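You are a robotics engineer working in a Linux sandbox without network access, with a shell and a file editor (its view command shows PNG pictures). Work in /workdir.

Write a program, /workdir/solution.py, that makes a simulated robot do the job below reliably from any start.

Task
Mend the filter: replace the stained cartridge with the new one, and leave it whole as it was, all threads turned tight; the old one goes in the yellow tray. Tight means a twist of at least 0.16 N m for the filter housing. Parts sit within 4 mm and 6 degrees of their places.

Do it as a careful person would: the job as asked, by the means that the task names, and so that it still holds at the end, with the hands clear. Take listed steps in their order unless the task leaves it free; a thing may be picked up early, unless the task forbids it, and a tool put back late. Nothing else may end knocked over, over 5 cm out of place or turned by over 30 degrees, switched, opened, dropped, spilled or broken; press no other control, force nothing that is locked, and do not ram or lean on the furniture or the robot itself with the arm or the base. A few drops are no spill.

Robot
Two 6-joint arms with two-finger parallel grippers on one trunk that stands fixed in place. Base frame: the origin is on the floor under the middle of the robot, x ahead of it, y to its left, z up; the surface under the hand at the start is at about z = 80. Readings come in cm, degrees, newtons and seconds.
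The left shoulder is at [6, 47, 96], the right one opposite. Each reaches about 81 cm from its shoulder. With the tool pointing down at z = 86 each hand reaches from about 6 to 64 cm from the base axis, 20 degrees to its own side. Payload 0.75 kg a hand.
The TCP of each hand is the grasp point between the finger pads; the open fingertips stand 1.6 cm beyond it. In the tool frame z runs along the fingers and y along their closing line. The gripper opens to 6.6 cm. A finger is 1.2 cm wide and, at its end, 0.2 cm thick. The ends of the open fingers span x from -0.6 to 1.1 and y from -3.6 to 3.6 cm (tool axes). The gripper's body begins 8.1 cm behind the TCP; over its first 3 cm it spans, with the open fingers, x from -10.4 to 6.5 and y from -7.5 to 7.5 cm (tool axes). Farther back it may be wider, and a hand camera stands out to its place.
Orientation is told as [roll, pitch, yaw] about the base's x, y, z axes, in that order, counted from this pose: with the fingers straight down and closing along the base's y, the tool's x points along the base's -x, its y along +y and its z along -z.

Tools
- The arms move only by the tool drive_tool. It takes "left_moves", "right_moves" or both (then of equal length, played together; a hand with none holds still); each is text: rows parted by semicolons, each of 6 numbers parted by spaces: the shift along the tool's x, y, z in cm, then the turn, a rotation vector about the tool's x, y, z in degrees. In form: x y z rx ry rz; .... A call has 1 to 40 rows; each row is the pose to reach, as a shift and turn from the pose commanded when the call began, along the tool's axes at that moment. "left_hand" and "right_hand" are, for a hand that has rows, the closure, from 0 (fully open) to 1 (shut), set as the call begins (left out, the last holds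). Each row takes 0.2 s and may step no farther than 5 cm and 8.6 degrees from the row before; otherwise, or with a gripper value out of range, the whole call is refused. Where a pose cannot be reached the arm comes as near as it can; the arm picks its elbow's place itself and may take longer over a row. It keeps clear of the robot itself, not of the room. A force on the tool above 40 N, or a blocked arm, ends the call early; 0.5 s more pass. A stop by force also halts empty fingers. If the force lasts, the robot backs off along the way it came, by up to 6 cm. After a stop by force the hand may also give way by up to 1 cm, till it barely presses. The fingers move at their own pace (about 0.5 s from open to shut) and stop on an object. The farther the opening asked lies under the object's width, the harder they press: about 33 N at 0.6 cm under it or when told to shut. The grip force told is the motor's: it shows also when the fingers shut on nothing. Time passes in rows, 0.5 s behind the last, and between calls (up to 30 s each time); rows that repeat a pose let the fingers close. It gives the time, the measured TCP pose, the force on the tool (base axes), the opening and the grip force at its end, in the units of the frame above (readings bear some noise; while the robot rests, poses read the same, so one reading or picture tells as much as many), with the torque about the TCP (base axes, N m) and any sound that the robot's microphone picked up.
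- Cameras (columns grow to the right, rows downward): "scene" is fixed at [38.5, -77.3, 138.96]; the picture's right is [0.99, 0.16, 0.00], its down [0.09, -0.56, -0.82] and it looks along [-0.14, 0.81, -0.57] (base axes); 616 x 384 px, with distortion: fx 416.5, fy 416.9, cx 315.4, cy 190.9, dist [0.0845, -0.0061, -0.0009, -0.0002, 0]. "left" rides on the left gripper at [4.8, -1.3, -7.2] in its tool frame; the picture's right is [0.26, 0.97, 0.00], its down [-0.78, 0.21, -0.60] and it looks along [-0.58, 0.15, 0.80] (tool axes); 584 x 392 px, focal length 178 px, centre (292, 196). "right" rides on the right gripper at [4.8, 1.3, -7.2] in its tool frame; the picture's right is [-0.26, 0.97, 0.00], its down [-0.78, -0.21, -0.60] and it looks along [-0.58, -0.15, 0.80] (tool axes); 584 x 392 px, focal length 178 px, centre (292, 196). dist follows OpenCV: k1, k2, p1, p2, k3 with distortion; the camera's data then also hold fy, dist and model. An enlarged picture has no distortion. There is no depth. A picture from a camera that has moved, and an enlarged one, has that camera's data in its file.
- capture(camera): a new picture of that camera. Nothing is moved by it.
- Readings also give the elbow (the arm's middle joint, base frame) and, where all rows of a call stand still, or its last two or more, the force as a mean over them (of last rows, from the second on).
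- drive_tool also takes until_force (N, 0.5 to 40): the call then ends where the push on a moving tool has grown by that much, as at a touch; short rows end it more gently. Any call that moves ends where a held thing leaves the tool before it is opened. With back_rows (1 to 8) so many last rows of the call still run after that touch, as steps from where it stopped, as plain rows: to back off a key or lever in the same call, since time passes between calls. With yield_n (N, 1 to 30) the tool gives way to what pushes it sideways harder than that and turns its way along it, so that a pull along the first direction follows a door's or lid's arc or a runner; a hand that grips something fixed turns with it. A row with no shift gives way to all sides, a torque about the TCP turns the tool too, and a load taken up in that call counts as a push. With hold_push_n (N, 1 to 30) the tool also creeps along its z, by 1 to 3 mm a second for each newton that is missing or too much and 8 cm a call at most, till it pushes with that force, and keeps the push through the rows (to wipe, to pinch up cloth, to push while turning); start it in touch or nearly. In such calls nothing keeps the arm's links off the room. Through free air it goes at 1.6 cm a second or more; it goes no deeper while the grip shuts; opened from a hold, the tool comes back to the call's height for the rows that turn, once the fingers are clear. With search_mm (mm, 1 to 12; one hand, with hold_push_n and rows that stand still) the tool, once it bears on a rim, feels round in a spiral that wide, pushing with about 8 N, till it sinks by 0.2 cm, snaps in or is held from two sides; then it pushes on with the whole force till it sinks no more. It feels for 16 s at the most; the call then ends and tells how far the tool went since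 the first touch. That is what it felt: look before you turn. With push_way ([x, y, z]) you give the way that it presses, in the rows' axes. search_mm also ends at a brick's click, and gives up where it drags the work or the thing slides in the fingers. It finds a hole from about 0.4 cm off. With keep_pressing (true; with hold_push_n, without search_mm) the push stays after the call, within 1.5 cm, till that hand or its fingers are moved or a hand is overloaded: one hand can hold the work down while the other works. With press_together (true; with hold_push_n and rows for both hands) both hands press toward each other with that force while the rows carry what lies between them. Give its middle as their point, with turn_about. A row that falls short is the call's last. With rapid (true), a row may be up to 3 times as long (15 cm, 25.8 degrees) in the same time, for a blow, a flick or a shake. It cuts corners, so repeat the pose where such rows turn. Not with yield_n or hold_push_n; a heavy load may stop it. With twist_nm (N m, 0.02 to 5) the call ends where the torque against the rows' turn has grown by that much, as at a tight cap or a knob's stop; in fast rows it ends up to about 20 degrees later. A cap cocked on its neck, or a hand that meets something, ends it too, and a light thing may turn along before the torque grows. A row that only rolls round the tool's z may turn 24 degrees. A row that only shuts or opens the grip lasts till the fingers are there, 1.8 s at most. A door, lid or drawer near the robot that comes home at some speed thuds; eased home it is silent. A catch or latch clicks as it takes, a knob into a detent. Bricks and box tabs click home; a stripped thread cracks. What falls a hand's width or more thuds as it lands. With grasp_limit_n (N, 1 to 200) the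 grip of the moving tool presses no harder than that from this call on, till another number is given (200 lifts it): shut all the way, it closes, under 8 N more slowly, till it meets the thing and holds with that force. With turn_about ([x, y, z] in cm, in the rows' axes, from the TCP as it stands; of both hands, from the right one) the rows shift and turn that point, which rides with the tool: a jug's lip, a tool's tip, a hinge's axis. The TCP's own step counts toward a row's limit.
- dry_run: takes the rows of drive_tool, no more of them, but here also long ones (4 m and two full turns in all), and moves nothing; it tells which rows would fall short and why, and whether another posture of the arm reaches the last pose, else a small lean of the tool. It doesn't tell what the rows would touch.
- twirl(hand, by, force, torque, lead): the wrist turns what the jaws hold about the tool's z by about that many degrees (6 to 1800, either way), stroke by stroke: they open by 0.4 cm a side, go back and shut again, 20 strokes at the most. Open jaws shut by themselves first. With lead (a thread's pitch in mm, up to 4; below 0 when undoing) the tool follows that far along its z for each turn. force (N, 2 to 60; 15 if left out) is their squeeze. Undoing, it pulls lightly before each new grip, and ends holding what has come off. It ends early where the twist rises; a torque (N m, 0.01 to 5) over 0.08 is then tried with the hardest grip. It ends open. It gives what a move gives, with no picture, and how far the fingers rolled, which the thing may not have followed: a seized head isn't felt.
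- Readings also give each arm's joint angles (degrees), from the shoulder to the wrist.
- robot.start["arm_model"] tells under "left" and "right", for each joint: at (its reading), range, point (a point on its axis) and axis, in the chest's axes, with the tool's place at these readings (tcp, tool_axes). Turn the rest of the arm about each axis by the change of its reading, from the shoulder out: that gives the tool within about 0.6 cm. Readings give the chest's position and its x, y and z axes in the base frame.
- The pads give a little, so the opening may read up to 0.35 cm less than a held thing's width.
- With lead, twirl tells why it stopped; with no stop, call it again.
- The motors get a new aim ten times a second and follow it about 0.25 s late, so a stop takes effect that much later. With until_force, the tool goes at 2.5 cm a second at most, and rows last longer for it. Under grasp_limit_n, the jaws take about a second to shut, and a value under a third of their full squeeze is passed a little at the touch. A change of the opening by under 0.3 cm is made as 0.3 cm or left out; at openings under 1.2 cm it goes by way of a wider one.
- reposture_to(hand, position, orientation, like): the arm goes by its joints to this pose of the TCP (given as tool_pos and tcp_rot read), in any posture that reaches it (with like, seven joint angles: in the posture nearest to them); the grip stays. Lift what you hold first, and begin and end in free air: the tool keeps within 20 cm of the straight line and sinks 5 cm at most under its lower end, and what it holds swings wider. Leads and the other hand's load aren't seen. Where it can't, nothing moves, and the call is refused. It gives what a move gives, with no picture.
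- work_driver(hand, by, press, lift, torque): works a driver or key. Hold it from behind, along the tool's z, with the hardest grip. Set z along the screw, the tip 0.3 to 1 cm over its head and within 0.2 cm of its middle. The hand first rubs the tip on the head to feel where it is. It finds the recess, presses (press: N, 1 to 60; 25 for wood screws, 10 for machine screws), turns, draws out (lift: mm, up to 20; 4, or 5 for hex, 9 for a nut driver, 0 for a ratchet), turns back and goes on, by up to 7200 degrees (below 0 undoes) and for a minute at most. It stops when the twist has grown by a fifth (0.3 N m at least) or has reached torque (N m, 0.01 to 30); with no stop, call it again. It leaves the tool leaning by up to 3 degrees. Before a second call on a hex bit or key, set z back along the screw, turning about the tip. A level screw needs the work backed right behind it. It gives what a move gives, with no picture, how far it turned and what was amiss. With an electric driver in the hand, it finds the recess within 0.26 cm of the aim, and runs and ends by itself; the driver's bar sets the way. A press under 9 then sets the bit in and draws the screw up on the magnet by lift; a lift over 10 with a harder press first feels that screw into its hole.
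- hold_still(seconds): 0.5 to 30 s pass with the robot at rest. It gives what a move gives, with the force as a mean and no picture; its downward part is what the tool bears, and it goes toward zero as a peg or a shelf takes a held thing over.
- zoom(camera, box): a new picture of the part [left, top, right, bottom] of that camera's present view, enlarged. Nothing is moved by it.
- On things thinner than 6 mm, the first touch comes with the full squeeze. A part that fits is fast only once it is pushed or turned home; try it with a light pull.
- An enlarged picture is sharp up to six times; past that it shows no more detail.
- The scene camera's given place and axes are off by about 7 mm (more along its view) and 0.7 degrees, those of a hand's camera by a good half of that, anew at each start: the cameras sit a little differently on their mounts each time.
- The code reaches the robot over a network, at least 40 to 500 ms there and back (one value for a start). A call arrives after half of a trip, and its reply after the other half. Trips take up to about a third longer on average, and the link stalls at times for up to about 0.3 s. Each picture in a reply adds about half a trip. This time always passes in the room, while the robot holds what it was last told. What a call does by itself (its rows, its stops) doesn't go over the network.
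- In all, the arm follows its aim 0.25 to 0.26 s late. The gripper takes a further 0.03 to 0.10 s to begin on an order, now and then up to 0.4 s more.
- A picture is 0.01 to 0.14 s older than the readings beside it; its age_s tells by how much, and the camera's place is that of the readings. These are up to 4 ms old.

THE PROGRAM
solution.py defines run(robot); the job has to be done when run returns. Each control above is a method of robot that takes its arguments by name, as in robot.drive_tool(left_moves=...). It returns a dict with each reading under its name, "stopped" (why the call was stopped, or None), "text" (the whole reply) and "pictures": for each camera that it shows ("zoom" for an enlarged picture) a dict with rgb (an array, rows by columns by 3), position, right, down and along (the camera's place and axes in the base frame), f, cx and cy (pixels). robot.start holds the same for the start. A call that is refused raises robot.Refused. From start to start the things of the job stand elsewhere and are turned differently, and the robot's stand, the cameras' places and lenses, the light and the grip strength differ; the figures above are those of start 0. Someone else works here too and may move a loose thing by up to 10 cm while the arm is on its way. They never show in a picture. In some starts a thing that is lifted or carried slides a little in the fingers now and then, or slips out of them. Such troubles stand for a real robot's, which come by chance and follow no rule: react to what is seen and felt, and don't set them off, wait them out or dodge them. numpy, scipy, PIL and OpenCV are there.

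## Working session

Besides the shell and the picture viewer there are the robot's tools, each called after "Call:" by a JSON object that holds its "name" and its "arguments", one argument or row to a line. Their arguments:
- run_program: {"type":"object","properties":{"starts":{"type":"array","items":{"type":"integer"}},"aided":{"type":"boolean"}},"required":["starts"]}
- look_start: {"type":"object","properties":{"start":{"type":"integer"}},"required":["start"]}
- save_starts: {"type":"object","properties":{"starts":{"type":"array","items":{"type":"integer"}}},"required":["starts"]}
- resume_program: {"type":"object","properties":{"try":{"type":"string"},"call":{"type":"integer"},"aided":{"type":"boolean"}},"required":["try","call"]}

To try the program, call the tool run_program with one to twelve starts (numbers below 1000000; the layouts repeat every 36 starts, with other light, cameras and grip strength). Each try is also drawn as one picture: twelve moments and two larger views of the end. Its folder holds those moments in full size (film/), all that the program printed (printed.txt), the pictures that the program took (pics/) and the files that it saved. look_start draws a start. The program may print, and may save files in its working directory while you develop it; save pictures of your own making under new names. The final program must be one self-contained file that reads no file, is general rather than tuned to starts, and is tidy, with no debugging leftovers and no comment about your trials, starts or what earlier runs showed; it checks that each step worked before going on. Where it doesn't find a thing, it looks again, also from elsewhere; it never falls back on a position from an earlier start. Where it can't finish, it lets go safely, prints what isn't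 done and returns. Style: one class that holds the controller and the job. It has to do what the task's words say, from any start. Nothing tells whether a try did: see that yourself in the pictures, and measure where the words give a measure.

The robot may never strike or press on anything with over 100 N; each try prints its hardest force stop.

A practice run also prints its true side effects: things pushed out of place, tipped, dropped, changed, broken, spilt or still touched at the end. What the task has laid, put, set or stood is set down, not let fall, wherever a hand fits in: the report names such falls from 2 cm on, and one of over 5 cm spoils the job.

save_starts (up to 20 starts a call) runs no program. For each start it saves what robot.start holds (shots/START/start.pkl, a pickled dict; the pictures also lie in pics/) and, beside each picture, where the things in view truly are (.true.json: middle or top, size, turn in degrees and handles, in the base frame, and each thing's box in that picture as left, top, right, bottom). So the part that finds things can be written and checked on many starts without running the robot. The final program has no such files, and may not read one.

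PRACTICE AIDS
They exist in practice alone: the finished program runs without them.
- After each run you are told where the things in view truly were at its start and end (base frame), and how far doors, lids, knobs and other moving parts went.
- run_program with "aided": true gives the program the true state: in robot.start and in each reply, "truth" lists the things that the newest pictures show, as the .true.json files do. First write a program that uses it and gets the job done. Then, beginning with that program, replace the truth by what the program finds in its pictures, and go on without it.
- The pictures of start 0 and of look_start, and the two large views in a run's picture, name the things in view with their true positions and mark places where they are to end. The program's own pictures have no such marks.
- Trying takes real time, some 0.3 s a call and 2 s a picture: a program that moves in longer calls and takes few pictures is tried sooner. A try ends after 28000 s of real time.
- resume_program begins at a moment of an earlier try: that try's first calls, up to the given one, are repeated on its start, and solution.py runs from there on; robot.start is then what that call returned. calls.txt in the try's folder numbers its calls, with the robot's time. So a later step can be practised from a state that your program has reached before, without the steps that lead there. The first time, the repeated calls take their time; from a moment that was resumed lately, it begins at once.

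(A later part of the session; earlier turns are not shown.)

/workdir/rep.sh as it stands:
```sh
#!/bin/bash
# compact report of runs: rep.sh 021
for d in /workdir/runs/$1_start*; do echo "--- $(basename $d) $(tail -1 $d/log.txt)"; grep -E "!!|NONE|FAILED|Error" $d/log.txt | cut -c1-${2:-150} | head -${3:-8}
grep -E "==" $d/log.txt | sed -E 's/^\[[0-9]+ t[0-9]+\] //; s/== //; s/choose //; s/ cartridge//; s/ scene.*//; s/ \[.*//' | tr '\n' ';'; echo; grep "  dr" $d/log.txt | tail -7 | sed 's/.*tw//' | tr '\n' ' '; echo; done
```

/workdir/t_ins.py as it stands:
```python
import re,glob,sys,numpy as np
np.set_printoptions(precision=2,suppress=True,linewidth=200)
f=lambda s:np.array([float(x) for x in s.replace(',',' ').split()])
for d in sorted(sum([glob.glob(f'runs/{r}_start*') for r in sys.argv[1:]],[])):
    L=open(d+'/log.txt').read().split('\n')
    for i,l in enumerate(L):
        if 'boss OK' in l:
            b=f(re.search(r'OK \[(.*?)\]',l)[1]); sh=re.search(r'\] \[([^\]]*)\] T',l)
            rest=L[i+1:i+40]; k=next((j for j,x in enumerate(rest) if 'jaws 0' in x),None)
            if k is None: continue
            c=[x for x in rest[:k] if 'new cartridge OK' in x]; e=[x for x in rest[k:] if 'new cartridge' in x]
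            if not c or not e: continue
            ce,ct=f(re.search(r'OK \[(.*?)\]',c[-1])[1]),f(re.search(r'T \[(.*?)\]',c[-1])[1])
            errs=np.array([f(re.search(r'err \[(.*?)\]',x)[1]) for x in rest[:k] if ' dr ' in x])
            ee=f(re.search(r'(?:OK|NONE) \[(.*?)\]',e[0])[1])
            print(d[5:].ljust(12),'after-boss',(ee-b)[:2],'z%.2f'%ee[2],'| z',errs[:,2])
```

Call:
{"name": "run_program", "arguments": {
  "starts": [3,14,15,17,19,21,22,25],
  "aided": true
}}

```text
start 3: the program ran to its end; ended at 703 s after 377 calls; force stops 0; side effects: none; picture: runs/031_start3/film.png
truly, at the start (base frame, cm): cartridge middle [38.3, 29.8, 84.6], turned -128.0 degrees; filter housing middle [36.5, 10.0, 90.0], turned -90.0 degrees; stained cartridge middle [36.5, 10.0, 88.8], turned -90.0 degrees; scrap top [35.0, -12.5, 80.4], turned -88.0 degrees; yellow tray middle [35.0, -12.5, 81.1], turned -88.0 degrees; water filter base middle [36.5, 6.2, 87.0], turned -90.0 degrees; dial middle [55.0, 19.0, 84.8], turned to 0.0 degrees (shut 0.0, open 355.0); small rice bowl middle [43.2, 49.0, 82.8], turned -100.0 degrees; ginger root middle [53.5, 27.0, 81.1], turned -10.0 degrees; pepper mill's head middle [65.0, 15.0, 94.7], turned to 0.0 degrees (shut 0.0, open 360.0); induction plate heat dial middle [56.4, 44.0, 83.7], turned to 210.0 degrees (shut 210.0, open 0.0); kitchen timer middle [55.0, 19.0, 81.7], turned -100.0 degrees; mug middle [54.0, -21.0, 84.7], turned -120.0 degrees; rice cooker heat dial middle [59.3, -3.8, 85.2], turned to 210.0 degrees (shut 210.0, open 0.0); small sauce bowl middle [54.5, 8.0, 82.5], turned -120.0 degrees; pepper mill middle [65.0, 15.0, 86.1], turned -90.0 degrees
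truly, at the end (base frame, cm): cartridge middle [36.6, 10.0, 88.8], turned 140.0 degrees; filter housing middle [36.5, 10.0, 90.0], turned -24.0 degrees; stained cartridge middle [35.2, -12.5, 85.0], turned -123.0 degrees; scrap top [35.0, -12.5, 80.4], turned -88.0 degrees; yellow tray middle [35.0, -12.5, 81.1], turned -88.0 degrees; water filter base middle [36.5, 6.2, 87.0], turned -90.0 degrees; mug middle [54.0, -21.0, 84.7], turned -120.0 degrees; small rice bowl middle [43.2, 49.0, 82.8], turned -100.0 degrees; dial middle [55.0, 19.0, 84.8], turned to 0.0 degrees (shut 0.0, open 355.0); rice cooker heat dial middle [59.3, -3.8, 85.2], turned to 210.0 degrees (shut 210.0, open 0.0); ginger root middle [53.5, 27.0, 81.1], turned -10.0 degrees; small sauce bowl middle [54.5, 8.0, 82.5], turned -120.0 degrees; kitchen timer middle [55.0, 19.0, 81.7], turned -100.0 degrees; striped tea towel middle [36.1, -39.7, 80.1], its own corners [[24.8, -26.2, 80.1], [24.4, -52.0, 80.1], [46.6, -52.7, 80.3], [47.1, -26.9, 80.1]], 100% lying open; induction plate heat dial middle [56.4, 44.0, 83.7], turned to 210.0 degrees (shut 210.0, open 0.0); pepper mill's head middle [65.0, 15.0, 94.7], turned to 0.0 degrees (shut 0.0, open 360.0)
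truly, parts that move: dial turns from 0 (shut) to 355 (open) degrees: 0 at the start, 0 to 0 on the way, 0 at the end; pepper mill's head turns from 0 (shut) to 360 (open) degrees: 0 at the start, 0 to 0 on the way, 0 at the end; induction plate heat dial turns from 210 (shut) to 0 (open) degrees: 210 at the start, 210 to 210 on the way, 210 at the end; rice cooker heat dial turns from 210 (shut) to 0 (open) degrees: 210 at the start, 210 to 210 on the way, 210 at the end; kettle lid turns from 0 (shut) to 82 (open) degrees: -0 at the start, -0 to -0 on the way, -0 at the end; kettle switch turns from 0 (shut) to 14 (open) degrees: 0 at the start, 0 to 0 on the way, 0 at the end
The filter is mended.

start 14: the program ran to its end; ended at 676 s after 398 calls; force stops 0; side effects: none; picture: runs/031_start14/film.png
truly, at the start (base frame, cm): cartridge middle [47.1, 10.0, 84.6], turned -87.0 degrees; filter housing middle [41.5, -5.0, 90.0], turned -90.0 degrees; stained cartridge middle [41.5, -5.0, 88.8], turned -90.0 degrees; scrap top [40.0, -27.5, 80.4], turned -88.0 degrees; water filter base middle [41.5, -8.8, 87.0], turned -90.0 degrees; yellow tray middle [40.0, -27.5, 81.1], turned -88.0 degrees; small sauce bowl middle [59.5, -7.0, 82.5], turned -120.0 degrees; small rice bowl middle [48.2, 34.0, 82.8], turned -100.0 degrees; rice cooker heat dial middle [64.3, -18.8, 85.2], turned to 210.0 degrees (shut 210.0, open 0.0); mug middle [59.0, -36.0, 84.7], turned -120.0 degrees; dial middle [60.0, 4.0, 84.8], turned to 0.0 degrees (shut 0.0, open 355.0)
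truly, at the end (base frame, cm): cartridge middle [41.3, -5.0, 88.8], turned -96.0 degrees; filter housing middle [41.3, -5.0, 90.0], turned -32.0 degrees; stained cartridge middle [40.2, -27.5, 85.0], turned -137.0 degrees; scrap top [40.0, -27.5, 80.4], turned -88.0 degrees; yellow tray middle [40.0, -27.5, 81.1], turned -88.0 degrees; water filter base middle [41.4, -8.8, 87.0], turned -89.0 degrees; small rice bowl middle [48.2, 34.0, 82.8], turned -100.0 degrees; dial middle [60.0, 4.0, 84.8], turned to 0.0 degrees (shut 0.0, open 355.0); ginger root middle [58.5, 12.0, 81.1], turned -10.0 degrees; kitchen timer middle [60.0, 4.0, 81.7], turned -100.0 degrees; mug middle [59.0, -36.0, 84.7], turned -120.0 degrees; small sauce bowl middle [59.5, -7.0, 82.5], turned -120.0 degrees; rice cooker heat dial middle [64.3, -18.8, 85.2], turned to 210.0 degrees (shut 210.0, open 0.0); induction plate heat dial middle [61.4, 29.0, 83.7], turned to 210.0 degrees (shut 210.0, open 0.0); striped tea towel middle [41.1, -54.7, 80.1], its own corners [[29.8, -41.2, 80.1], [29.4, -67.0, 80.1], [51.6, -67.7, 80.3], [52.1, -41.9, 80.1]], 100% lying open; pepper mill's head middle [70.0, 0.0, 94.7], turned to 0.0 degrees (shut 0.0, open 360.0)
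truly, parts that move: rice cooker heat dial turns from 210 (shut) to 0 (open) degrees: 210 at the start, 210 to 210 on the way, 210 at the end; dial turns from 0 (shut) to 355 (open) degrees: 0 at the start, 0 to 0 on the way, 0 at the end; induction plate heat dial turns from 210 (shut) to 0 (open) degrees: 210 at the start, 210 to 210 on the way, 210 at the end; pepper mill's head turns from 0 (shut) to 360 (open) degrees: 0 at the start, 0 to 0 on the way, 0 at the end; kettle lid turns from 0 (shut) to 82 (open) degrees: -0 at the start, -0 to -0 on the way, -0 at the end; kettle switch turns from 0 (shut) to 14 (open) degrees: 0 at the start, 0 to 0 on the way, 0 at the end
The filter is mended.

start 15: the program ran to its end; ended at 654 s after 392 calls; force stops 0; side effects: none; picture: runs/031_start15/film.png
truly, at the start (base frame, cm): cartridge middle [35.7, 13.9, 84.6], turned -46.0 degrees; filter housing middle [36.5, 0.0, 90.0], turned -90.0 degrees; stained cartridge middle [36.5, 0.0, 88.8], turned -90.0 degrees; scrap top [35.0, -22.5, 80.4], turned -88.0 degrees; water filter base middle [36.5, -3.8, 87.0], turned -90.0 degrees; yellow tray middle [35.0, -22.5, 81.1], turned -88.0 degrees; dial middle [55.0, 9.0, 84.8], turned to 0.0 degrees (shut 0.0, open 355.0); ginger root middle [53.5, 17.0, 81.1], turned -10.0 degrees; kitchen timer middle [55.0, 9.0, 81.7], turned -100.0 degrees; small rice bowl middle [43.2, 39.0, 82.8], turned -100.0 degrees; pepper mill's head middle [65.0, 5.0, 94.7], turned to 0.0 degrees (shut 0.0, open 360.0); small sauce bowl middle [54.5, -2.0, 82.5], turned -120.0 degrees; rice cooker heat dial middle [59.3, -13.8, 85.2], turned to 210.0 degrees (shut 210.0, open 0.0); mug middle [54.0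, -31.0, 84.7], turned -120.0 degrees; induction plate heat dial middle [56.4, 34.0, 83.7], turned to 210.0 degrees (shut 210.0, open 0.0); pepper mill middle [65.0, 5.0, 86.1], turned -90.0 degrees
truly, at the end (base frame, cm): cartridge middle [36.5, 0.0, 88.8], turned -85.0 degrees; filter housing middle [36.5, 0.0, 90.0], turned -28.0 degrees; stained cartridge middle [35.1, -22.6, 85.0], turned -122.0 degrees; scrap top [35.0, -22.5, 80.4], turned -88.0 degrees; yellow tray middle [35.0, -22.5, 81.1], turned -88.0 degrees; water filter base middle [36.5, -3.8, 87.0], turned -90.0 degrees; small rice bowl middle [43.2, 39.0, 82.8], turned -100.0 degrees; dial middle [55.0, 9.0, 84.8], turned to 0.0 degrees (shut 0.0, open 355.0); ginger root middle [53.5, 17.0, 81.1], turned -10.0 degrees; mug middle [54.0, -31.0, 84.7], turned -120.0 degrees; kitchen timer middle [55.0, 9.0, 81.7], turned -100.0 degrees; rice cooker heat dial middle [59.3, -13.8, 85.2], turned to 210.0 degrees (shut 210.0, open 0.0); small sauce bowl middle [54.5, -2.0, 82.5], turned -120.0 degrees; induction plate heat dial middle [56.4, 34.0, 83.7], turned to 210.0 degrees (shut 210.0, open 0.0); striped tea towel middle [36.1, -49.7, 80.1], its own corners [[24.8, -36.2, 80.1], [24.4, -62.0, 80.1], [46.6, -62.7, 80.3], [47.1, -36.9, 80.1]], 100% lying open; pepper mill's head middle [65.0, 5.0, 94.7], turned to 0.0 degrees (shut 0.0, open 360.0)
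truly, parts that move: dial turns from 0 (shut) to 355 (open) degrees: 0 at the start, 0 to 0 on the way, 0 at the end; pepper mill's head turns from 0 (shut) to 360 (open) degrees: 0 at the start, 0 to 0 on the way, 0 at the end; rice cooker heat dial turns from 210 (shut) to 0 (open) degrees: 210 at the start, 210 to 210 on the way, 210 at the end; induction plate heat dial turns from 210 (shut) to 0 (open) degrees: 210 at the start, 210 to 210 on the way, 210 at the end; kettle switch turns from 0 (shut) to 14 (open) degrees: 0 at the start, 0 to 0 on the way, 0 at the end
The filter is mended.

start 17: the program ran to its end; ended at 843 s after 446 calls; force stops 1, the hardest at 43 N; side effects: none; picture: runs/031_start17/film.png
truly, at the start (base frame, cm): cartridge middle [43.9, 8.5, 84.6], turned 154.0 degrees; filter housing middle [36.5, -5.0, 90.0], turned -90.0 degrees; stained cartridge middle [36.5, -5.0, 88.8], turned -90.0 degrees; scrap top [35.0, -27.5, 80.4], turned -88.0 degrees; yellow tray middle [35.0, -27.5, 81.1], turned -88.0 degrees; water filter base middle [36.5, -8.8, 87.0], turned -90.0 degrees; mug middle [54.0, -36.0, 84.7], turned -120.0 degrees; rice cooker heat dial middle [59.3, -18.8, 85.2], turned to 210.0 degrees (shut 210.0, open 0.0); dial middle [55.0, 4.0, 84.8], turned to 0.0 degrees (shut 0.0, open 355.0); ginger root middle [53.5, 12.0, 81.1], turned -10.0 degrees; kitchen timer middle [55.0, 4.0, 81.7], turned -100.0 degrees; small sauce bowl middle [54.5, -7.0, 82.5], turned -120.0 degrees; small rice bowl middle [43.2, 34.0, 82.8], turned -100.0 degrees; rice cooker lid middle [72.3, -20.1, 101.5], turned -96.0 degrees; pepper mill's head middle [65.0, 0.0, 94.7], turned to 0.0 degrees (shut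 0.0, open 360.0); striped tea towel middle [36.1, -54.7, 80.1], its own corners [[24.8, -41.2, 80.1], [24.4, -67.0, 80.1], [46.6, -67.7, 80.3], [47.1, -41.9, 80.1]], 100% lying open
truly, at the end (base frame, cm): cartridge middle [36.5, -5.0, 88.8], turned 138.0 degrees; filter housing middle [47.8, -24.5, 87.0], turned -87.0 degrees; stained cartridge middle [35.0, -27.6, 85.0], turned -136.0 degrees; scrap top [35.0, -27.5, 80.4], turned -88.0 degrees; yellow tray middle [35.0, -27.5, 81.1], turned -88.0 degrees; water filter base middle [36.5, -8.8, 87.0], turned -90.0 degrees; small rice bowl middle [43.2, 34.0, 82.8], turned -100.0 degrees; dial middle [55.0, 4.0, 84.8], turned to 0.0 degrees (shut 0.0, open 355.0); ginger root middle [53.5, 12.0, 81.1], turned -10.0 degrees; kitchen timer middle [55.0, 4.0, 81.7], turned -100.0 degrees; mug middle [54.0, -36.0, 84.7], turned -120.0 degrees; rice cooker heat dial middle [59.3, -18.8, 85.2], turned to 210.0 degrees (shut 210.0, open 0.0); small sauce bowl middle [54.5, -7.0, 82.5], turned -120.0 degrees; induction plate heat dial middle [56.4, 29.0, 83.7], turned to 210.0 degrees (shut 210.0, open 0.0); striped tea towel middle [36.1, -54.7, 80.1], its own corners [[24.8, -41.2, 80.1], [24.4, -67.0, 80.1], [46.6, -67.7, 80.3], [47.1, -41.9, 80.1]], 100% lying open; pepper mill's head middle [65.0, 0.0, 94.7], turned to 0.0 degrees (shut 0.0, open 360.0)
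truly, parts that move: rice cooker heat dial turns from 210 (shut) to 0 (open) degrees: 210 at the start, 210 to 210 on the way, 210 at the end; dial turns from 0 (shut) to 355 (open) degrees: 0 at the start, 0 to 0 on the way, 0 at the end; pepper mill's head turns from 0 (shut) to 360 (open) degrees: 0 at the start, 0 to 0 on the way, 0 at the end; induction plate heat dial turns from 210 (shut) to 0 (open) degrees: 210 at the start, 210 to 210 on the way, 210 at the end; kettle lid turns from 0 (shut) to 82 (open) degrees: -0 at the start, -0 to -0 on the way, -0 at the end; kettle switch turns from 0 (shut) to 14 (open) degrees: 0 at the start, 0 to 0 on the way, 0 at the end
Stopped: the new cartridge does not get to its place. Not done: fit the new cartridge; put the housing back; screw the housing tight.

start 19: the program ran to its end; ended at 742 s after 422 calls; force stops 0; side effects: none; picture: runs/031_start19/film.png
truly, at the start (base frame, cm): cartridge middle [42.3, 11.8, 84.6], turned -52.0 degrees; filter housing middle [36.5, 0.0, 90.0], turned -90.0 degrees; stained cartridge middle [36.5, 0.0, 88.8], turned -90.0 degrees; scrap top [35.0, -22.5, 80.4], turned -88.0 degrees; yellow tray middle [35.0, -22.5, 81.1], turned -88.0 degrees; water filter base middle [36.5, -3.8, 87.0], turned -90.0 degrees; dial middle [55.0, 9.0, 84.8], turned to 0.0 degrees (shut 0.0, open 355.0); kitchen timer middle [55.0, 9.0, 81.7], turned -100.0 degrees; ginger root middle [53.5, 17.0, 81.1], turned -10.0 degrees; rice cooker heat dial middle [59.3, -13.8, 85.2], turned to 210.0 degrees (shut 210.0, open 0.0); small sauce bowl middle [54.5, -2.0, 82.5], turned -120.0 degrees; pepper mill's head middle [65.0, 5.0, 94.7], turned to 0.0 degrees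 (shut 0.0, open 360.0); mug middle [54.0, -31.0, 84.7], turned -120.0 degrees; small rice bowl middle [43.2, 39.0, 82.8], turned -100.0 degrees; pepper mill middle [65.0, 5.0, 86.1], turned -90.0 degrees; induction plate heat dial middle [56.4, 34.0, 83.7], turned to 210.0 degrees (shut 210.0, open 0.0)
truly, at the end (base frame, cm): cartridge middle [36.5, 0.1, 88.8], turned -135.0 degrees; filter housing middle [36.4, 0.0, 90.0], turned -24.0 degrees; stained cartridge middle [35.2, -22.7, 85.0], turned -121.0 degrees; scrap top [35.0, -22.5, 80.4], turned -88.0 degrees; yellow tray middle [35.0, -22.5, 81.1], turned -88.0 degrees; water filter base middle [36.4, -3.8, 87.0], turned -89.0 degrees; small rice bowl middle [43.2, 39.0, 82.8], turned -100.0 degrees; dial middle [55.0, 9.0, 84.8], turned to 0.0 degrees (shut 0.0, open 355.0); ginger root middle [53.5, 17.0, 81.1], turned -10.0 degrees; mug middle [54.0, -31.0, 84.7], turned -120.0 degrees; kitchen timer middle [55.0, 9.0, 81.7], turned -100.0 degrees; rice cooker heat dial middle [59.3, -13.8, 85.2], turned to 210.0 degrees (shut 210.0, open 0.0); small sauce bowl middle [54.5, -2.0, 82.5], turned -120.0 degrees; induction plate heat dial middle [56.4, 34.0, 83.7], turned to 210.0 degrees (shut 210.0, open 0.0); striped tea towel middle [36.1, -49.7, 80.1], its own corners [[24.8, -36.2, 80.1], [24.4, -62.0, 80.1], [46.6, -62.7, 80.3], [47.1, -36.9, 80.1]], 100% lying open; pepper mill's head middle [65.0, 5.0, 94.7], turned to 0.0 degrees (shut 0.0, open 360.0)
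truly, parts that move: dial turns from 0 (shut) to 355 (open) degrees: 0 at the start, 0 to 0 on the way, 0 at the end; rice cooker heat dial turns from 210 (shut) to 0 (open) degrees: 210 at the start, 210 to 210 on the way, 210 at the end; pepper mill's head turns from 0 (shut) to 360 (open) degrees: 0 at the start, 0 to 0 on the way, 0 at the end; induction plate heat dial turns from 210 (shut) to 0 (open) degrees: 210 at the start, 210 to 210 on the way, 210 at the end; kettle switch turns from 0 (shut) to 14 (open) degrees: 0 at the start, 0 to 0 on the way, 0 at the end
The filter is mended.

start 21: the program ran to its end; ended at 568 s after 349 calls; force stops 0; side effects: none; picture: runs/031_start21/film.png
truly, at the start (base frame, cm): cartridge middle [47.3, 16.6, 84.6], turned 162.0 degrees; filter housing middle [41.5, 5.0, 90.0], turned -90.0 degrees; stained cartridge middle [41.5, 5.0, 88.8], turned -90.0 degrees; scrap top [40.0, -17.5, 80.4], turned -88.0 degrees; yellow tray middle [40.0, -17.5, 81.1], turned -88.0 degrees; water filter base middle [41.5, 1.2, 87.0], turned -90.0 degrees; dial middle [60.0, 14.0, 84.8], turned to 0.0 degrees (shut 0.0, open 355.0); ginger root middle [58.5, 22.0, 81.1], turned -10.0 degrees; kitchen timer middle [60.0, 14.0, 81.7], turned -100.0 degrees; small rice bowl middle [48.2, 44.0, 82.8], turned -100.0 degrees; small sauce bowl middle [59.5, 3.0, 82.5], turned -120.0 degrees; pepper mill's head middle [70.0, 10.0, 94.7], turned to 0.0 degrees (shut 0.0, open 360.0); mug middle [59.0, -26.0, 84.7], turned -120.0 degrees; rice cooker heat dial middle [64.3, -8.8, 85.2], turned to 210.0 degrees (shut 210.0, open 0.0); induction plate heat dial middle [61.4, 39.0, 83.7], turned to 210.0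 degrees (shut 210.0, open 0.0)
truly, at the end (base frame, cm): cartridge middle [41.6, 5.0, 88.8], turned 98.0 degrees; filter housing middle [42.9, 29.1, 87.0], turned 13.0 degrees; stained cartridge middle [39.6, -16.9, 85.0], turned -125.0 degrees; scrap top [40.0, -17.5, 80.4], turned -88.0 degrees; yellow tray middle [40.0, -17.5, 81.1], turned -88.0 degrees; water filter base middle [41.5, 1.2, 87.0], turned -90.0 degrees; small rice bowl middle [48.2, 44.0, 82.8], turned -100.0 degrees; dial middle [60.0, 14.0, 84.8], turned to 0.0 degrees (shut 0.0, open 355.0); mug middle [59.0, -26.0, 84.7], turned -120.0 degrees; ginger root middle [58.5, 22.0, 81.1], turned -10.0 degrees; kitchen timer middle [60.0, 14.0, 81.7], turned -100.0 degrees; rice cooker heat dial middle [64.3, -8.8, 85.2], turned to 210.0 degrees (shut 210.0, open 0.0); small sauce bowl middle [59.5, 3.0, 82.5], turned -120.0 degrees; striped tea towel middle [41.1, -44.7, 80.1], its own corners [[29.8, -31.2, 80.1], [29.4, -57.0, 80.1], [51.6, -57.7, 80.3], [52.1, -32.0, 80.1]], 100% lying open; induction plate heat dial middle [61.4, 39.0, 83.7], turned to 210.0 degrees (shut 210.0, open 0.0); pepper mill's head middle [70.0, 10.0, 94.7], turned to 0.0 degrees (shut 0.0, open 360.0)
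truly, parts that move: dial turns from 0 (shut) to 355 (open) degrees: 0 at the start, 0 to 0 on the way, 0 at the end; pepper mill's head turns from 0 (shut) to 360 (open) degrees: 0 at the start, 0 to 0 on the way, 0 at the end; rice cooker heat dial turns from 210 (shut) to 0 (open) degrees: 210 at the start, 210 to 210 on the way, 210 at the end; induction plate heat dial turns from 210 (shut) to 0 (open) degrees: 210 at the start, 210 to 210 on the way, 210 at the end; kettle switch turns from 0 (shut) to 14 (open) degrees: 0 at the start, 0 to 0 on the way, 0 at the end; kettle lid turns from 0 (shut) to 82 (open) degrees: -0 at the start, -0 to -0 on the way, -0 at the end
Stopped: the new cartridge is no longer on the base. Not done: put the housing back; screw the housing tight.

start 22: the program ran to its end; ended at 713 s after 397 calls; force stops 0; side effects: none; picture: runs/031_start22/film.png
truly, at the start (base frame, cm): cartridge middle [42.4, 10.9, 84.6], turned 138.0 degrees; filter housing middle [36.5, -5.0, 90.0], turned -90.0 degrees; stained cartridge middle [36.5, -5.0, 88.8], turned -90.0 degrees; scrap top [35.0, -27.5, 80.4], turned -88.0 degrees; water filter base middle [36.5, -8.8, 87.0], turned -90.0 degrees; yellow tray middle [35.0, -27.5, 81.1], turned -88.0 degrees; dial middle [55.0, 4.0, 84.8], turned to 0.0 degrees (shut 0.0, open 355.0); ginger root middle [53.5, 12.0, 81.1], turned -10.0 degrees; kitchen timer middle [55.0, 4.0, 81.7], turned -100.0 degrees; small rice bowl middle [43.2, 34.0, 82.8], turned -100.0 degrees; rice cooker heat dial middle [59.3, -18.8, 85.2], turned to 210.0 degrees (shut 210.0, open 0.0); mug middle [54.0, -36.0, 84.7], turned -120.0 degrees; pepper mill's head middle [65.0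, 0.0, 94.7], turned to 0.0 degrees (shut 0.0, open 360.0); small sauce bowl middle [54.5, -7.0, 82.5], turned -120.0 degrees; induction plate heat dial middle [56.4, 29.0, 83.7], turned to 210.0 degrees (shut 210.0, open 0.0)
truly, at the end (base frame, cm): cartridge middle [36.2, -5.0, 88.8], turned 124.0 degrees; filter housing middle [36.2, -5.0, 90.0], turned -25.0 degrees; stained cartridge middle [35.1, -27.3, 85.0], turned -140.0 degrees; scrap top [35.0, -27.5, 80.4], turned -88.0 degrees; yellow tray middle [35.0, -27.5, 81.1], turned -88.0 degrees; water filter base middle [36.3, -8.8, 87.0], turned -89.0 degrees; small rice bowl middle [43.2, 34.0, 82.8], turned -100.0 degrees; dial middle [55.0, 4.0, 84.8], turned to 0.0 degrees (shut 0.0, open 355.0); ginger root middle [53.5, 12.0, 81.1], turned -10.0 degrees; kitchen timer middle [55.0, 4.0, 81.7], turned -100.0 degrees; mug middle [54.0, -36.0, 84.7], turned -120.0 degrees; induction plate heat dial middle [56.4, 29.0, 83.7], turned to 210.0 degrees (shut 210.0, open 0.0); small sauce bowl middle [54.5, -7.0, 82.5], turned -120.0 degrees; rice cooker heat dial middle [59.3, -18.8, 85.2], turned to 210.0 degrees (shut 210.0, open 0.0); pepper mill's head middle [65.0, 0.0, 94.7], turned to 0.0 degrees (shut 0.0, open 360.0); striped tea towel middle [36.1, -54.7, 80.1], its own corners [[24.8, -41.2, 80.1], [24.4, -67.0, 80.1], [46.6, -67.7, 80.3], [47.1, -42.0, 80.1]], 100% lying open
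truly, parts that move: dial turns from 0 (shut) to 355 (open) degrees: 0 at the start, 0 to 0 on the way, 0 at the end; rice cooker heat dial turns from 210 (shut) to 0 (open) degrees: 210 at the start, 210 to 210 on the way, 210 at the end; pepper mill's head turns from 0 (shut) to 360 (open) degrees: 0 at the start, 0 to 0 on the way, 0 at the end; induction plate heat dial turns from 210 (shut) to 0 (open) degrees: 210 at the start, 210 to 210 on the way, 210 at the end; kettle lid turns from 0 (shut) to 82 (open) degrees: -0 at the start, -0 to -0 on the way, -0 at the end; kettle switch turns from 0 (shut) to 14 (open) degrees: 0 at the start, 0 to 0 on the way, 0 at the end
The filter is mended.

start 25: the program ran to its end; ended at 680 s after 397 calls; force stops 0; side effects: none; picture: runs/031_start25/film.png
truly, at the start (base frame, cm): cartridge middle [40.0, 14.9, 84.6], turned -70.0 degrees; filter housing middle [41.5, -5.0, 90.0], turned -90.0 degrees; stained cartridge middle [41.5, -5.0, 88.8], turned -90.0 degrees; scrap top [40.0, -27.5, 80.4], turned -88.0 degrees; yellow tray middle [40.0, -27.5, 81.1], turned -88.0 degrees; water filter base middle [41.5, -8.8, 87.0], turned -90.0 degrees; mug middle [59.0, -36.0, 84.7], turned -120.0 degrees; rice cooker heat dial middle [64.3, -18.8, 85.2], turned to 210.0 degrees (shut 210.0, open 0.0); small sauce bowl middle [59.5, -7.0, 82.5], turned -120.0 degrees; small rice bowl middle [48.2, 34.0, 82.8], turned -100.0 degrees; striped tea towel middle [41.1, -54.7, 80.1], its own corners [[29.8, -41.2, 80.1], [29.4, -67.0, 80.1], [51.6, -67.7, 80.3], [52.1, -41.9, 80.1]], 100% lying open; rice cooker lid middle [77.3, -20.1, 101.5], turned -96.0 degrees
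truly, at the end (base frame, cm): cartridge middle [41.5, -5.0, 88.8], turned -133.0 degrees; filter housing middle [41.5, -5.0, 90.0], turned 29.0 degrees; stained cartridge middle [39.9, -27.4, 85.0], turned -139.0 degrees; scrap top [40.0, -27.5, 80.4], turned -88.0 degrees; yellow tray middle [40.0, -27.5, 81.1], turned -88.0 degrees; water filter base middle [41.5, -8.8, 87.0], turned -90.0 degrees; small rice bowl middle [48.2, 34.0, 82.8], turned -100.0 degrees; dial middle [60.0, 4.0, 84.8], turned to 0.0 degrees (shut 0.0, open 355.0); ginger root middle [58.5, 12.0, 81.1], turned -10.0 degrees; kitchen timer middle [60.0, 4.0, 81.7], turned -100.0 degrees; mug middle [59.0, -36.0, 84.7], turned -120.0 degrees; small sauce bowl middle [59.5, -7.0, 82.5], turned -120.0 degrees; rice cooker heat dial middle [64.3, -18.8, 85.2], turned to 210.0 degrees (shut 210.0, open 0.0); induction plate heat dial middle [61.4, 29.0, 83.7], turned to 210.0 degrees (shut 210.0, open 0.0); striped tea towel middle [41.1, -54.7, 80.1], its own corners [[29.8, -41.2, 80.1], [29.4, -67.0, 80.1], [51.6, -67.7, 80.3], [52.1, -41.9, 80.1]], 100% lying open; pepper mill's head middle [70.0, 0.0, 94.7], turned to 0.0 degrees (shut 0.0, open 360.0)
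truly, parts that move: rice cooker heat dial turns from 210 (shut) to 0 (open) degrees: 210 at the start, 210 to 210 on the way, 210 at the end; dial turns from 0 (shut) to 355 (open) degrees: 0 at the start, 0 to 0 on the way, 0 at the end; induction plate heat dial turns from 210 (shut) to 0 (open) degrees: 210 at the start, 210 to 210 on the way, 210 at the end; pepper mill's head turns from 0 (shut) to 360 (open) degrees: 0 at the start, 0 to 0 on the way, 0 at the end; kettle lid turns from 0 (shut) to 82 (open) degrees: -0 at the start, -0 to -0 on the way, -0 at the end; kettle switch turns from 0 (shut) to 14 (open) degrees: 0 at the start, 0 to 0 on the way, 0 at the end
The filter is mended.
```

```bash
cd /workdir && ./rep.sh 031 150 6; python3 t_ins.py 031
```

```text
--- 031_start14 cpu 63.5137411 calls 398 clock 676.3
scale 1.01;plate yaw -0.2;knob right (0, 80);housing right 15;stained right 10;new left 30;housing right 15;knob right (0, 80);
 -0.15  -0.17  -0.29  -0.31  -0.31  -0.17  -0.71 
--- 031_start15 cpu 62.666953711 calls 392 clock 653.6
scale 1.0062;plate yaw -0.1;knob left (0, 80);housing left 20;stained right 10;new left 10;housing left 15;knob left (3, 80);
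 -0.25  -0.16  -0.31  -0.27  -0.09  -0.42  -0.47 
--- 031_start17 cpu 168.826191019 calls 446 clock 840.7
[265 t478] m31 new cartridge NONE [35.86 -4.75 83.3 ] ax [0. 0.] [0.22 0.48 0.18] T [36.4, -5.0] z84.2 yaw136.0 tilt0
[277 t504] m33 new cartridge NONE [20.96  7.88 81.21] ax [  1.84 -57.21] [0.18 0.29 0.08] T [36.4, -5.0] z84.2 yaw136.0 tilt0
[280 t504] m34 new cartridge NONE [49.66 -4.2  85.25] ax [ 32.54 -47.09] [0.24 0.   0.67] T [36.4, -5.0] z84.2 yaw136.0 tilt0
[293 t540] m36 new cartridge NONE [20.02  7.71 85.47] ax [ -2.02 -56.43] [0.07 0.3  0.15] T [36.4, -5.0] z84.2 yaw136.0 tilt0
[296 t540] m37 new cartridge NONE [32.9  -3.33 84.04] ax [ -1.23 -57.28] [0.37 0.74 0.38] T [36.4, -5.0] z84.2 yaw136.0 tilt0
[309 t577] m39 new cartridge NONE [19.42  6.86 84.27] ax [ 11.79 -56.06] [0.24 0.28 0.2 ] T [36.4, -5.0] z84.2 yaw136.0 tilt0
scale 1.0056;plate yaw -0.1;knob right (0, 80);housing right 5;stained right 10;new left 25;new right 0;rescue new left -1 0;rescue new left -1 -7;rescue new left 1 -23;rescue new right 1 -21;rescue new left 1 -39;rescue new left 1 -35;rescue new left -1 -5;rescue new left 1 -23;rescue new left 1 27;rescue new right 1 -22;
 -0.01  0.01  0.02  0.05  0.01  -0.03  -0.03 
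--- 031_start19 cpu 63.92761753 calls 422 clock 741.8
scale 1.0146;plate yaw -0.1;knob right (0, 80);housing left 20;stained right 10;new left 10;housing left 20;knob right (3, 80);
 -0.02  -0.03  -0.09  -0.13  -0.16  -0.17  -0.53 
--- 031_start21 cpu 72.851029719 calls 349 clock 567.7
[284 t462] m34 new cartridge NONE [41.6   5.25 84.2 ] ax [ 0. -0.] [0.05 0.21 0.5 ] T [41.6, 5.0] z84.2 yaw98.0 tilt0
[287 t462] m35 new cartridge NONE [38.62  5.13 83.07] ax [ -0.14 -57.29] [0.38 0.36 0.32] T [41.6, 5.0] z84.2 yaw98.0 tilt0
[290 t462] m36 new cartridge NONE [38.34  5.79 84.53] ax [  0.67 -57.2 ] [0.35 0.43 0.35] T [41.6, 5.0] z84.2 yaw98.0 tilt0
[293 t462] m37 new cartridge NONE [38.71 -3.22 82.99] ax [-1.53 57.26] [0.33 0.46 0.36] T [41.6, 5.0] z84.2 yaw98.0 tilt0
    raise RuntimeError(f'the {part.name} is no longer on the base')
RuntimeError: the new cartridge is no longer on the base
scale 1.0168;plate yaw -0.0;knob left (0, 80);housing left 15;stained right 45;new left 10;housing left 15;
 0.03  0.03  -0.05  0.01  -0.02  -0.01  -0.03 
--- 031_start22 cpu 62.102207447 calls 397 clock 713.0
scale 1.0125;plate yaw 0.3;knob right (0, 80);housing right 5;stained right 10;new left 25;housing right 5;knob right (0, 80);
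 -0.21  -0.23  -0.23  -0.35  -0.26  -0.34  -0.83 
--- 031_start25 cpu 64.729923826 calls 397 clock 679.9
scale 1.0155;plate yaw -0.6;knob right (0, 80);housing right 15;stained right 10;new left 30;housing right 15;knob right (0, 80);
 -0.10  -0.12  -0.17  -0.33  -0.32  -0.34  -0.82 
--- 031_start3 cpu 63.189296297 calls 377 clock 703.0
scale 1.0097;plate yaw 0.6;knob left (0, 80);housing left 0;stained left 40;new left 0;housing left 0;knob left (0, 80);
 -0.05  -0.04  -0.14  -0.17  -0.35  -0.19  -0.45 
031_start14  after-boss [-0.01 -0.07] z84.17 | z [-0.08 -0.35 -0.3   0.12 -0.26 -0.02  0.3   0.65  1.  ]
031_start15  after-boss [ 0.   -0.03] z84.07 | z [-0.12 -0.2  -0.14 -0.15  0.04 -0.04 -0.1  -0.13 -0.03]
031_start17  after-boss [-0.23  0.26] z82.98 | z [-0.14 -0.3  -0.1  -0.21 -0.04  0.17 -0.12  0.08 -0.17]
031_start19  after-boss [ 0.03 -0.03] z84.19 | z [-0.19 -0.11  0.03 -0.02 -0.06 -0.06  0.32  0.6   0.94]
031_start21  after-boss [ 0.01 -0.04] z84.13 | z [ 0.07 -0.24 -0.11  0.01 -0.13  0.01  0.27  0.61  0.96]
031_start22  after-boss [ 0.04 -0.03] z84.19 | z [-0.17 -0.12 -0.07  0.18  0.02 -0.05  0.19  0.54  0.88]
031_start25  after-boss [ 0.01 -0.04] z84.16 | z [-0.22 -0.12 -0.03 -0.05 -0.13  0.06  0.36  0.71  1.06]
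031_start3   after-boss [ 0.08 -0.07] z84.17 | z [-0.27 -0.08 -0.14 -0.13 -0.    0.07  0.38  0.71  1.05]
```

```bash
cd /workdir && grep -n "choose new" runs/031_start17/log.txt | head -3; awk '/choose new/{f=1} f' runs/031_start17/log.txt | grep -v "  fix" | cut -c1-190 | head -75
```

```text
121:[197 t380] == choose new cartridge left 25 [36.09 -4.97 84.2 ]
157:[253 t461] == choose new cartridge right 0 [36.14 -4.92 84.2 ]
[197 t380] == choose new cartridge left 25 [36.09 -4.97 84.2 ]
[198 t385]   go r [ 34.68 -27.23 101.  ] [34. 11.] n 1 err [-0.02  0.02  0.21] 0.51 F [0.0, 0.5, -0.5]
[199 t388]   go r [ 24.21 -21.55 101.57] [54. 35.] n 1 err [-0.11 -0.17  0.32] 0.80 F [-0.8, -0.8, -0.3]
[200 t391]   go l [ 43.35   8.61 101.  ] [-46.  25.] n 1 err [-0.17  0.12 -0.26] 0.49 F [-2.7, 2.5, -1.4]
[201 t394]   go l [43.35  8.61 92.99] [-46.  25.] n 1 err [ 0.11  0.01 -0.18] 0.28 F [0.8, -0.7, 0.3]
[205 t394] m25 new cartridge OK [43.53  8.42 79.96] ax [ 0. -0.] [0.9  0.99 0.8 ] T [43.9, 8.5] z80.0 yaw154.0 tilt0
[210 t404]   go l [43.32  8.63 91.61] [-46.  25.] n 5 err [ 0.05 -0.02 -0.11] 0.09 F [0.9, -1.1, 0.9]
[213 t410]   go l [43.32  8.63 85.99] [-46.  25.] n 3 err [-0.09  0.08 -0.17] 0.17 F [-0.9, 1.3, -0.3]
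[214 t411]   jaws 1.0 4.01 22.1 moved [-0.02  0.01  0.03] F [-1.1, 0.7, -0.1] T [0.05, 0.04, -0.01]
[216 t414]     dr l [43.2   8.73 86.86] err [-0.15  0.14 -0.54] [ 0.49  0.63 -0.14] F [0.2, 0.5, -1.7] T [0.02, -0.01, 0.01] w 4.01 tw -0.00
[220 t417] m26 new cartridge OK [43.38  8.62 83.  ] ax [ 0.3  -1.14] [0.62 0.73 0.76] T [43.8, 8.6] z83.0 yaw154.0 tilt1
[221 t420]   go l [43.1   8.82 94.19] [-46.  24.] n 1 err [-0.17  0.1  -0.45] 0.70 F [-0.1, -0.1, -1.3]
[223 t425]   go l [35.86 -4.58 94.17] [-60.  25.] n 2 err [ 0.15 -0.03 -0.01] 0.16 F [0.8, -0.2, -1.4]
[226 t425] m27 new cartridge OK [36.2  -5.04 88.25] ax [0.06 0.38] [0.15 0.63 0.75] T [36.6, -5.0] z88.3 yaw140.0 tilt0
[226 t425] m28 boss OK [36.14 -4.92 83.  ] ax [0. 0.] [0.82 0.98 0.59] T [36.5, -8.8] z80.0 yaw-90.0 tilt0
[230 t432]   go l [35.91 -4.55 92.29] [-60.  25.] n 4 err [-0.12 -0.06 -0.03] 0.32 F [-0.3, 0.3, -1.5]
[233 t432] m29 new cartridge OK [35.67 -4.85 83.11] ax [ 2.76 -1.43] [0.47 0.46 0.55] T [36.4, -5.1] z86.4 yaw136.0 tilt0
[238 t442]   go l [35.81 -4.48 95.54] [-60.  27.] n 5 err [ 0.06 -0.02 -0.03] 0.26 F [0.2, -0.7, -0.9]
[239 t443]     dr l [35.81 -4.48 95.16] err [-0.08  0.09 -0.14] [0.2  0.21 0.01] F [0.1, -0.6, -1.9] T [0.11, -0.01, -0.01] w 4.0 tw 0.04
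[240 t445]     dr l [35.81 -4.48 94.81] err [-0.11  0.21 -0.3 ] [ 0.55  0.38 -0.07] F [-1.1, 0.8, -1.2] T [0.03, 0.04, -0.01] w 4.0 tw 0.00
[241 t446]     dr l [35.81 -4.48 94.46] err [-0.01  0.12 -0.1 ] [ 0.28  0.03 -0.03] F [-0.7, 2.2, -0.9] T [-0.04, -0.04, 0.02] w 4.0 tw -0.01
[242 t448]     dr l [35.81 -4.48 94.11] err [-0.1   0.19 -0.21] [ 0.5   0.24 -0.16] F [-2.5, 2.8, -3.5] T [-0.01, 0.0, -0.01] w 4.0 tw 0.01
[243 t450]     dr l [35.81 -4.48 93.76] err [ 0.01 -0.   -0.04] [ 0.15  0.05 -0.12] F [0.1, -0.4, -1.5] T [-0.02, 0.01, -0.03] w 4.0 tw 0.02
[244 t451]     dr l [35.81 -4.48 93.41] err [ 0.04 -0.01  0.17] [ 0.02 -0.13 -0.14] F [0.6, -0.5, -1.8] T [-0.02, -0.02, -0.05] w 4.0 tw 0.05
[245 t453]     dr l [35.81 -4.48 93.06] err [-0.02  0.03 -0.12] [ 0.24  0.08 -0.15] F [-0.1, 0.9, -2.0] T [-0.01, -0.05, 0.01] w 4.0 tw 0.01
[246 t454]     dr l [35.81 -4.48 92.71] err [-0.03  0.02  0.08] [-0.06  0.01 -0.15] F [-0.3, 0.8, -1.1] T [-0.05, -0.04, 0.03] w 4.0 tw -0.03
[247 t456]     dr l [35.81 -4.48 92.36] err [-0.03  0.01 -0.17] [ 0.38  0.24 -0.15] F [0.9, 1.2, -2.2] T [-0.02, 0.01, 0.02] w 4.0 tw -0.03
[249 t458]   jaws 0.0 6.6 0.0 moved [-0.02 -0.01  0.01] F [0.1, 0.2, -0.4] T [-0.01, -0.01, -0.01]
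[250 t461]   go l [35.76 -4.47 96.08] [-60.  27.] n 1 err [-0.06  0.03  0.18] 0.22 F [-0.5, 0.0, -0.5]
[253 t461] m30 new cartridge OK [35.91 -4.66 82.98] ax [ 0. -0.] [0.19 0.37 0.4 ] T [36.4, -5.0] z84.2 yaw136.0 tilt0
[253 t461] == choose new cartridge right 0 [36.14 -4.92 84.2 ]
[254 t465]   go l [ 35.72  -4.51 101.  ] [-60.  27.] n 1 err [-0.02  0.13  0.25] 0.15 F [-1.0, 2.3, -0.9]
[255 t468]   go l [ 25.69  12.99 101.57] [-60.  35.] n 1 err [ 0.08 -0.1   0.92] 1.14 F [0.7, -1.4, 1.5]
[256 t472]   go r [ 35.91  -4.66 101.  ] [70. -0.] n 1 err [-0.16  0.09 -0.07] 0.11 F [-0.7, -0.9, -0.2]
[260 t478]   go r [35.91 -4.66 96.08] [70. -0.] n 4 err [ 0.07  0.03 -0.07] 0.19 F [0.7, -1.1, -0.3]
[265 t478] m31 new cartridge NONE [35.86 -4.75 83.3 ] ax [0. 0.] [0.22 0.48 0.18] T [36.4, -5.0] z84.2 yaw136.0 tilt0
[268 t478] m32 new cartridge OK [21.   -1.94 80.71] ax [ 0.7  57.29] [0.52 0.6  0.32] T [36.4, -5.0] z84.2 yaw136.0 tilt0
[268 t478] == rescue new cartridge left -1 0 [34.    9.   82.88] [-120.   -0.]
[269 t492]   go r [ 36.    -4.72 101.  ] [70.  0.] n 1 err [-0.07 -0.09  0.19] 0.10 F [-3.7, -5.7, -2.4]
[270 t496]   go r [ 15.19 -16.41 101.57] [73. 35.] n 1 err [-0.09 -0.11  0.6 ] 1.19 F [-1.0, -1.6, -0.5]
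[271 t500]   go l [ 21.06   3.13 101.  ] [-91.   0.] n 1 err [-0.01 -0.01  0.14] 0.26 F [-0.7, 1.8, -1.1]
[273 t504]   go l [21.06  3.13 86.79] [-91.   0.] n 2 err [ 0.01  0.09 -0.05] 0.07 F [0.4, 0.1, -0.1]
[277 t504] m33 new cartridge NONE [20.96  7.88 81.21] ax [  1.84 -57.21] [0.18 0.29 0.08] T [36.4, -5.0] z84.2 yaw136.0 tilt0
[280 t504] m34 new cartridge NONE [49.66 -4.2  85.25] ax [ 32.54 -47.09] [0.24 0.   0.67] T [36.4, -5.0] z84.2 yaw136.0 tilt0
[281 t516]   go l [ 21.04   3.22 101.  ] [-91.   0.] n 1 err [-0.08 -0.03  0.12] 0.33 F [-0.6, -0.9, -1.1]
[282 t520]   go l [ 25.9   12.72 101.57] [-60.  35.] n 1 err [0.05 0.14 0.46] 0.59 F [0.8, -0.2, 0.4]
[283 t522]   go r [ 24.26 -21.51 101.57] [54. 35.] n 1 err [0.17 0.   0.25] 0.54 F [1.1, 1.5, 0.8]
[286 t522] m35 new cartridge OK [20.12 -1.38 84.32] ax [-0.06 56.82] [0.42 0.67 0.65] T [36.4, -5.0] z84.2 yaw136.0 tilt0
[286 t522] == rescue new cartridge left -1 -7 [34.    9.   82.88] [-120.   -0.]
[287 t534]   go r [ 14.35 -18.6  101.57] [74. 35.] n 1 err [-0.11 -0.17  0.4 ] 0.90 F [-0.5, -0.6, -0.9]
[288 t538]   go l [ 20.11   3.55 101.  ] [-90.  -7.] n 1 err [0.02 0.04 0.17] 0.39 F [-0.6, 3.5, -0.9]
[289 t540]   go l [20.11  3.55 91.28] [-90.  -7.] n 1 err [-0.02  0.06  0.08] 0.14 F [-0.3, 2.8, -0.2]
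[293 t540] m36 new cartridge NONE [20.02  7.71 85.47] ax [ -2.02 -56.43] [0.07 0.3  0.15] T [36.4, -5.0] z84.2 yaw136.0 tilt0
[296 t540] m37 new cartridge NONE [32.9  -3.33 84.04] ax [ -1.23 -57.28] [0.37 0.74 0.38] T [36.4, -5.0] z84.2 yaw136.0 tilt0
[297 t552]   go l [ 20.09   3.53 101.  ] [-90.  -7.] n 1 err [ 0.02 -0.11  0.02] 0.29 F [-0.3, 1.2, -0.7]
[298 t556]   go l [ 25.9   12.72 101.57] [-60.  35.] n 1 err [-0.06  0.15  0.28] 0.16 F [0.2, 0.2, -1.2]
[299 t558]   go r [ 24.26 -21.51 101.57] [54. 35.] n 1 err [ 0.14 -0.13  0.06] 0.52 F [1.4, -0.4, -0.9]
[302 t558] m38 new cartridge OK [20.1   7.15 84.93] ax [ -0.09 -57.29] [0.41 0.72 0.59] T [36.4, -5.0] z84.2 yaw136.0 tilt0
[302 t558] == rescue new cartridge left 1 -23 [33.56 28.52 85.32] [47. 68.]
[303 t570]   go r [ 13.46 -25.24 101.57] [71. 35.] n 1 err [ 0.07 -0.1   0.28] 0.85 F [0.6, -1.1, -0.1]
[304 t575]   go l [ 20.09   1.82 101.  ] [-90. -13.] n 1 err [ 0.    0.   -0.04] 0.21 F [0.1, 3.6, -0.7]
[305 t577]   go l [20.09  1.82 90.95] [-90. -23.] n 1 err [ 0.07 -0.08  0.12] 0.35 F [-0.2, 3.1, -0.1]
[309 t577] m39 new cartridge NONE [19.42  6.86 84.27] ax [ 11.79 -56.06] [0.24 0.28 0.2 ] T [36.4, -5.0] z84.2 yaw136.0 tilt0
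[312 t577] m40 new cartridge OK [ 32.92 -12.05  83.83] ax [-1.07 57.27] [0.39 0.68 0.41] T [36.4, -5.0] z84.2 yaw136.0 tilt0
[312 t577] == rescue new cartridge right 1 -21 [33.38  5.2  85.32] [-18.  68.]
[313 t591]   go l [ 20.14   1.75 101.  ] [-90. -13.] n 1 err [ 0.05 -0.18 -0.29] 0.20 F [0.1, 0.3, 0.6]
[314 t596]   go l [ 11.67  26.16 101.57] [-75.  35.] n 1 err [-0.07  0.13  0.44] 1.39 F [-1.5, 0.0, 0.0]
[315 t600]   go r [ 32.82  -6.74 101.  ] [ 91. -13.] n 1 err [ 0.03 -0.05 -0.04] 0.16 F [-3.2, -5.2, -2.3]
  !! STOP 319 stopped in row 3 (right hand): the force on the tool passed its limit at 43 N (the readings are from after the stop); the commanded pose is now the measured one
[320 t609]   go r [ 33.7   -6.61 101.  ] [ 90. -18.] n 1 err [0.01 0.1  0.22] 0.66 F [-0.9, -2.1, -1.3]
[325 t609] m41 new cartridge NONE [ 32.99 -11.93  83.86] ax [-0.23 57.28] [0.25 0.35 0.25] T [36.5, -5.0] z84.2 yaw138.0 tilt0
[328 t609] m42 new cartridge OK [32.99 -0.85 84.27] ax [ -0.68 -57.29] [0.45 0.45 0.38] T [36.5, -5.0] z84.2 yaw138.0 tilt0
[328 t609] == rescue new cartridge left 1 -39 [34.4   9.42 85.46] [-134.   55.]
[329 t625]   go r [ 25.22  -8.81 101.57] [63. 35.] n 1 err [ 0.01 -0.22  0.62] 1.20 F [0.6, -0.3, 0.5]
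[331 t632]   go l [ 21.24  35.67 101.  ] [-92. -39.] n 2 err [ 0.08 -0.07  0.13] 0.70 F [0.8, -0.1, 0.5]
```

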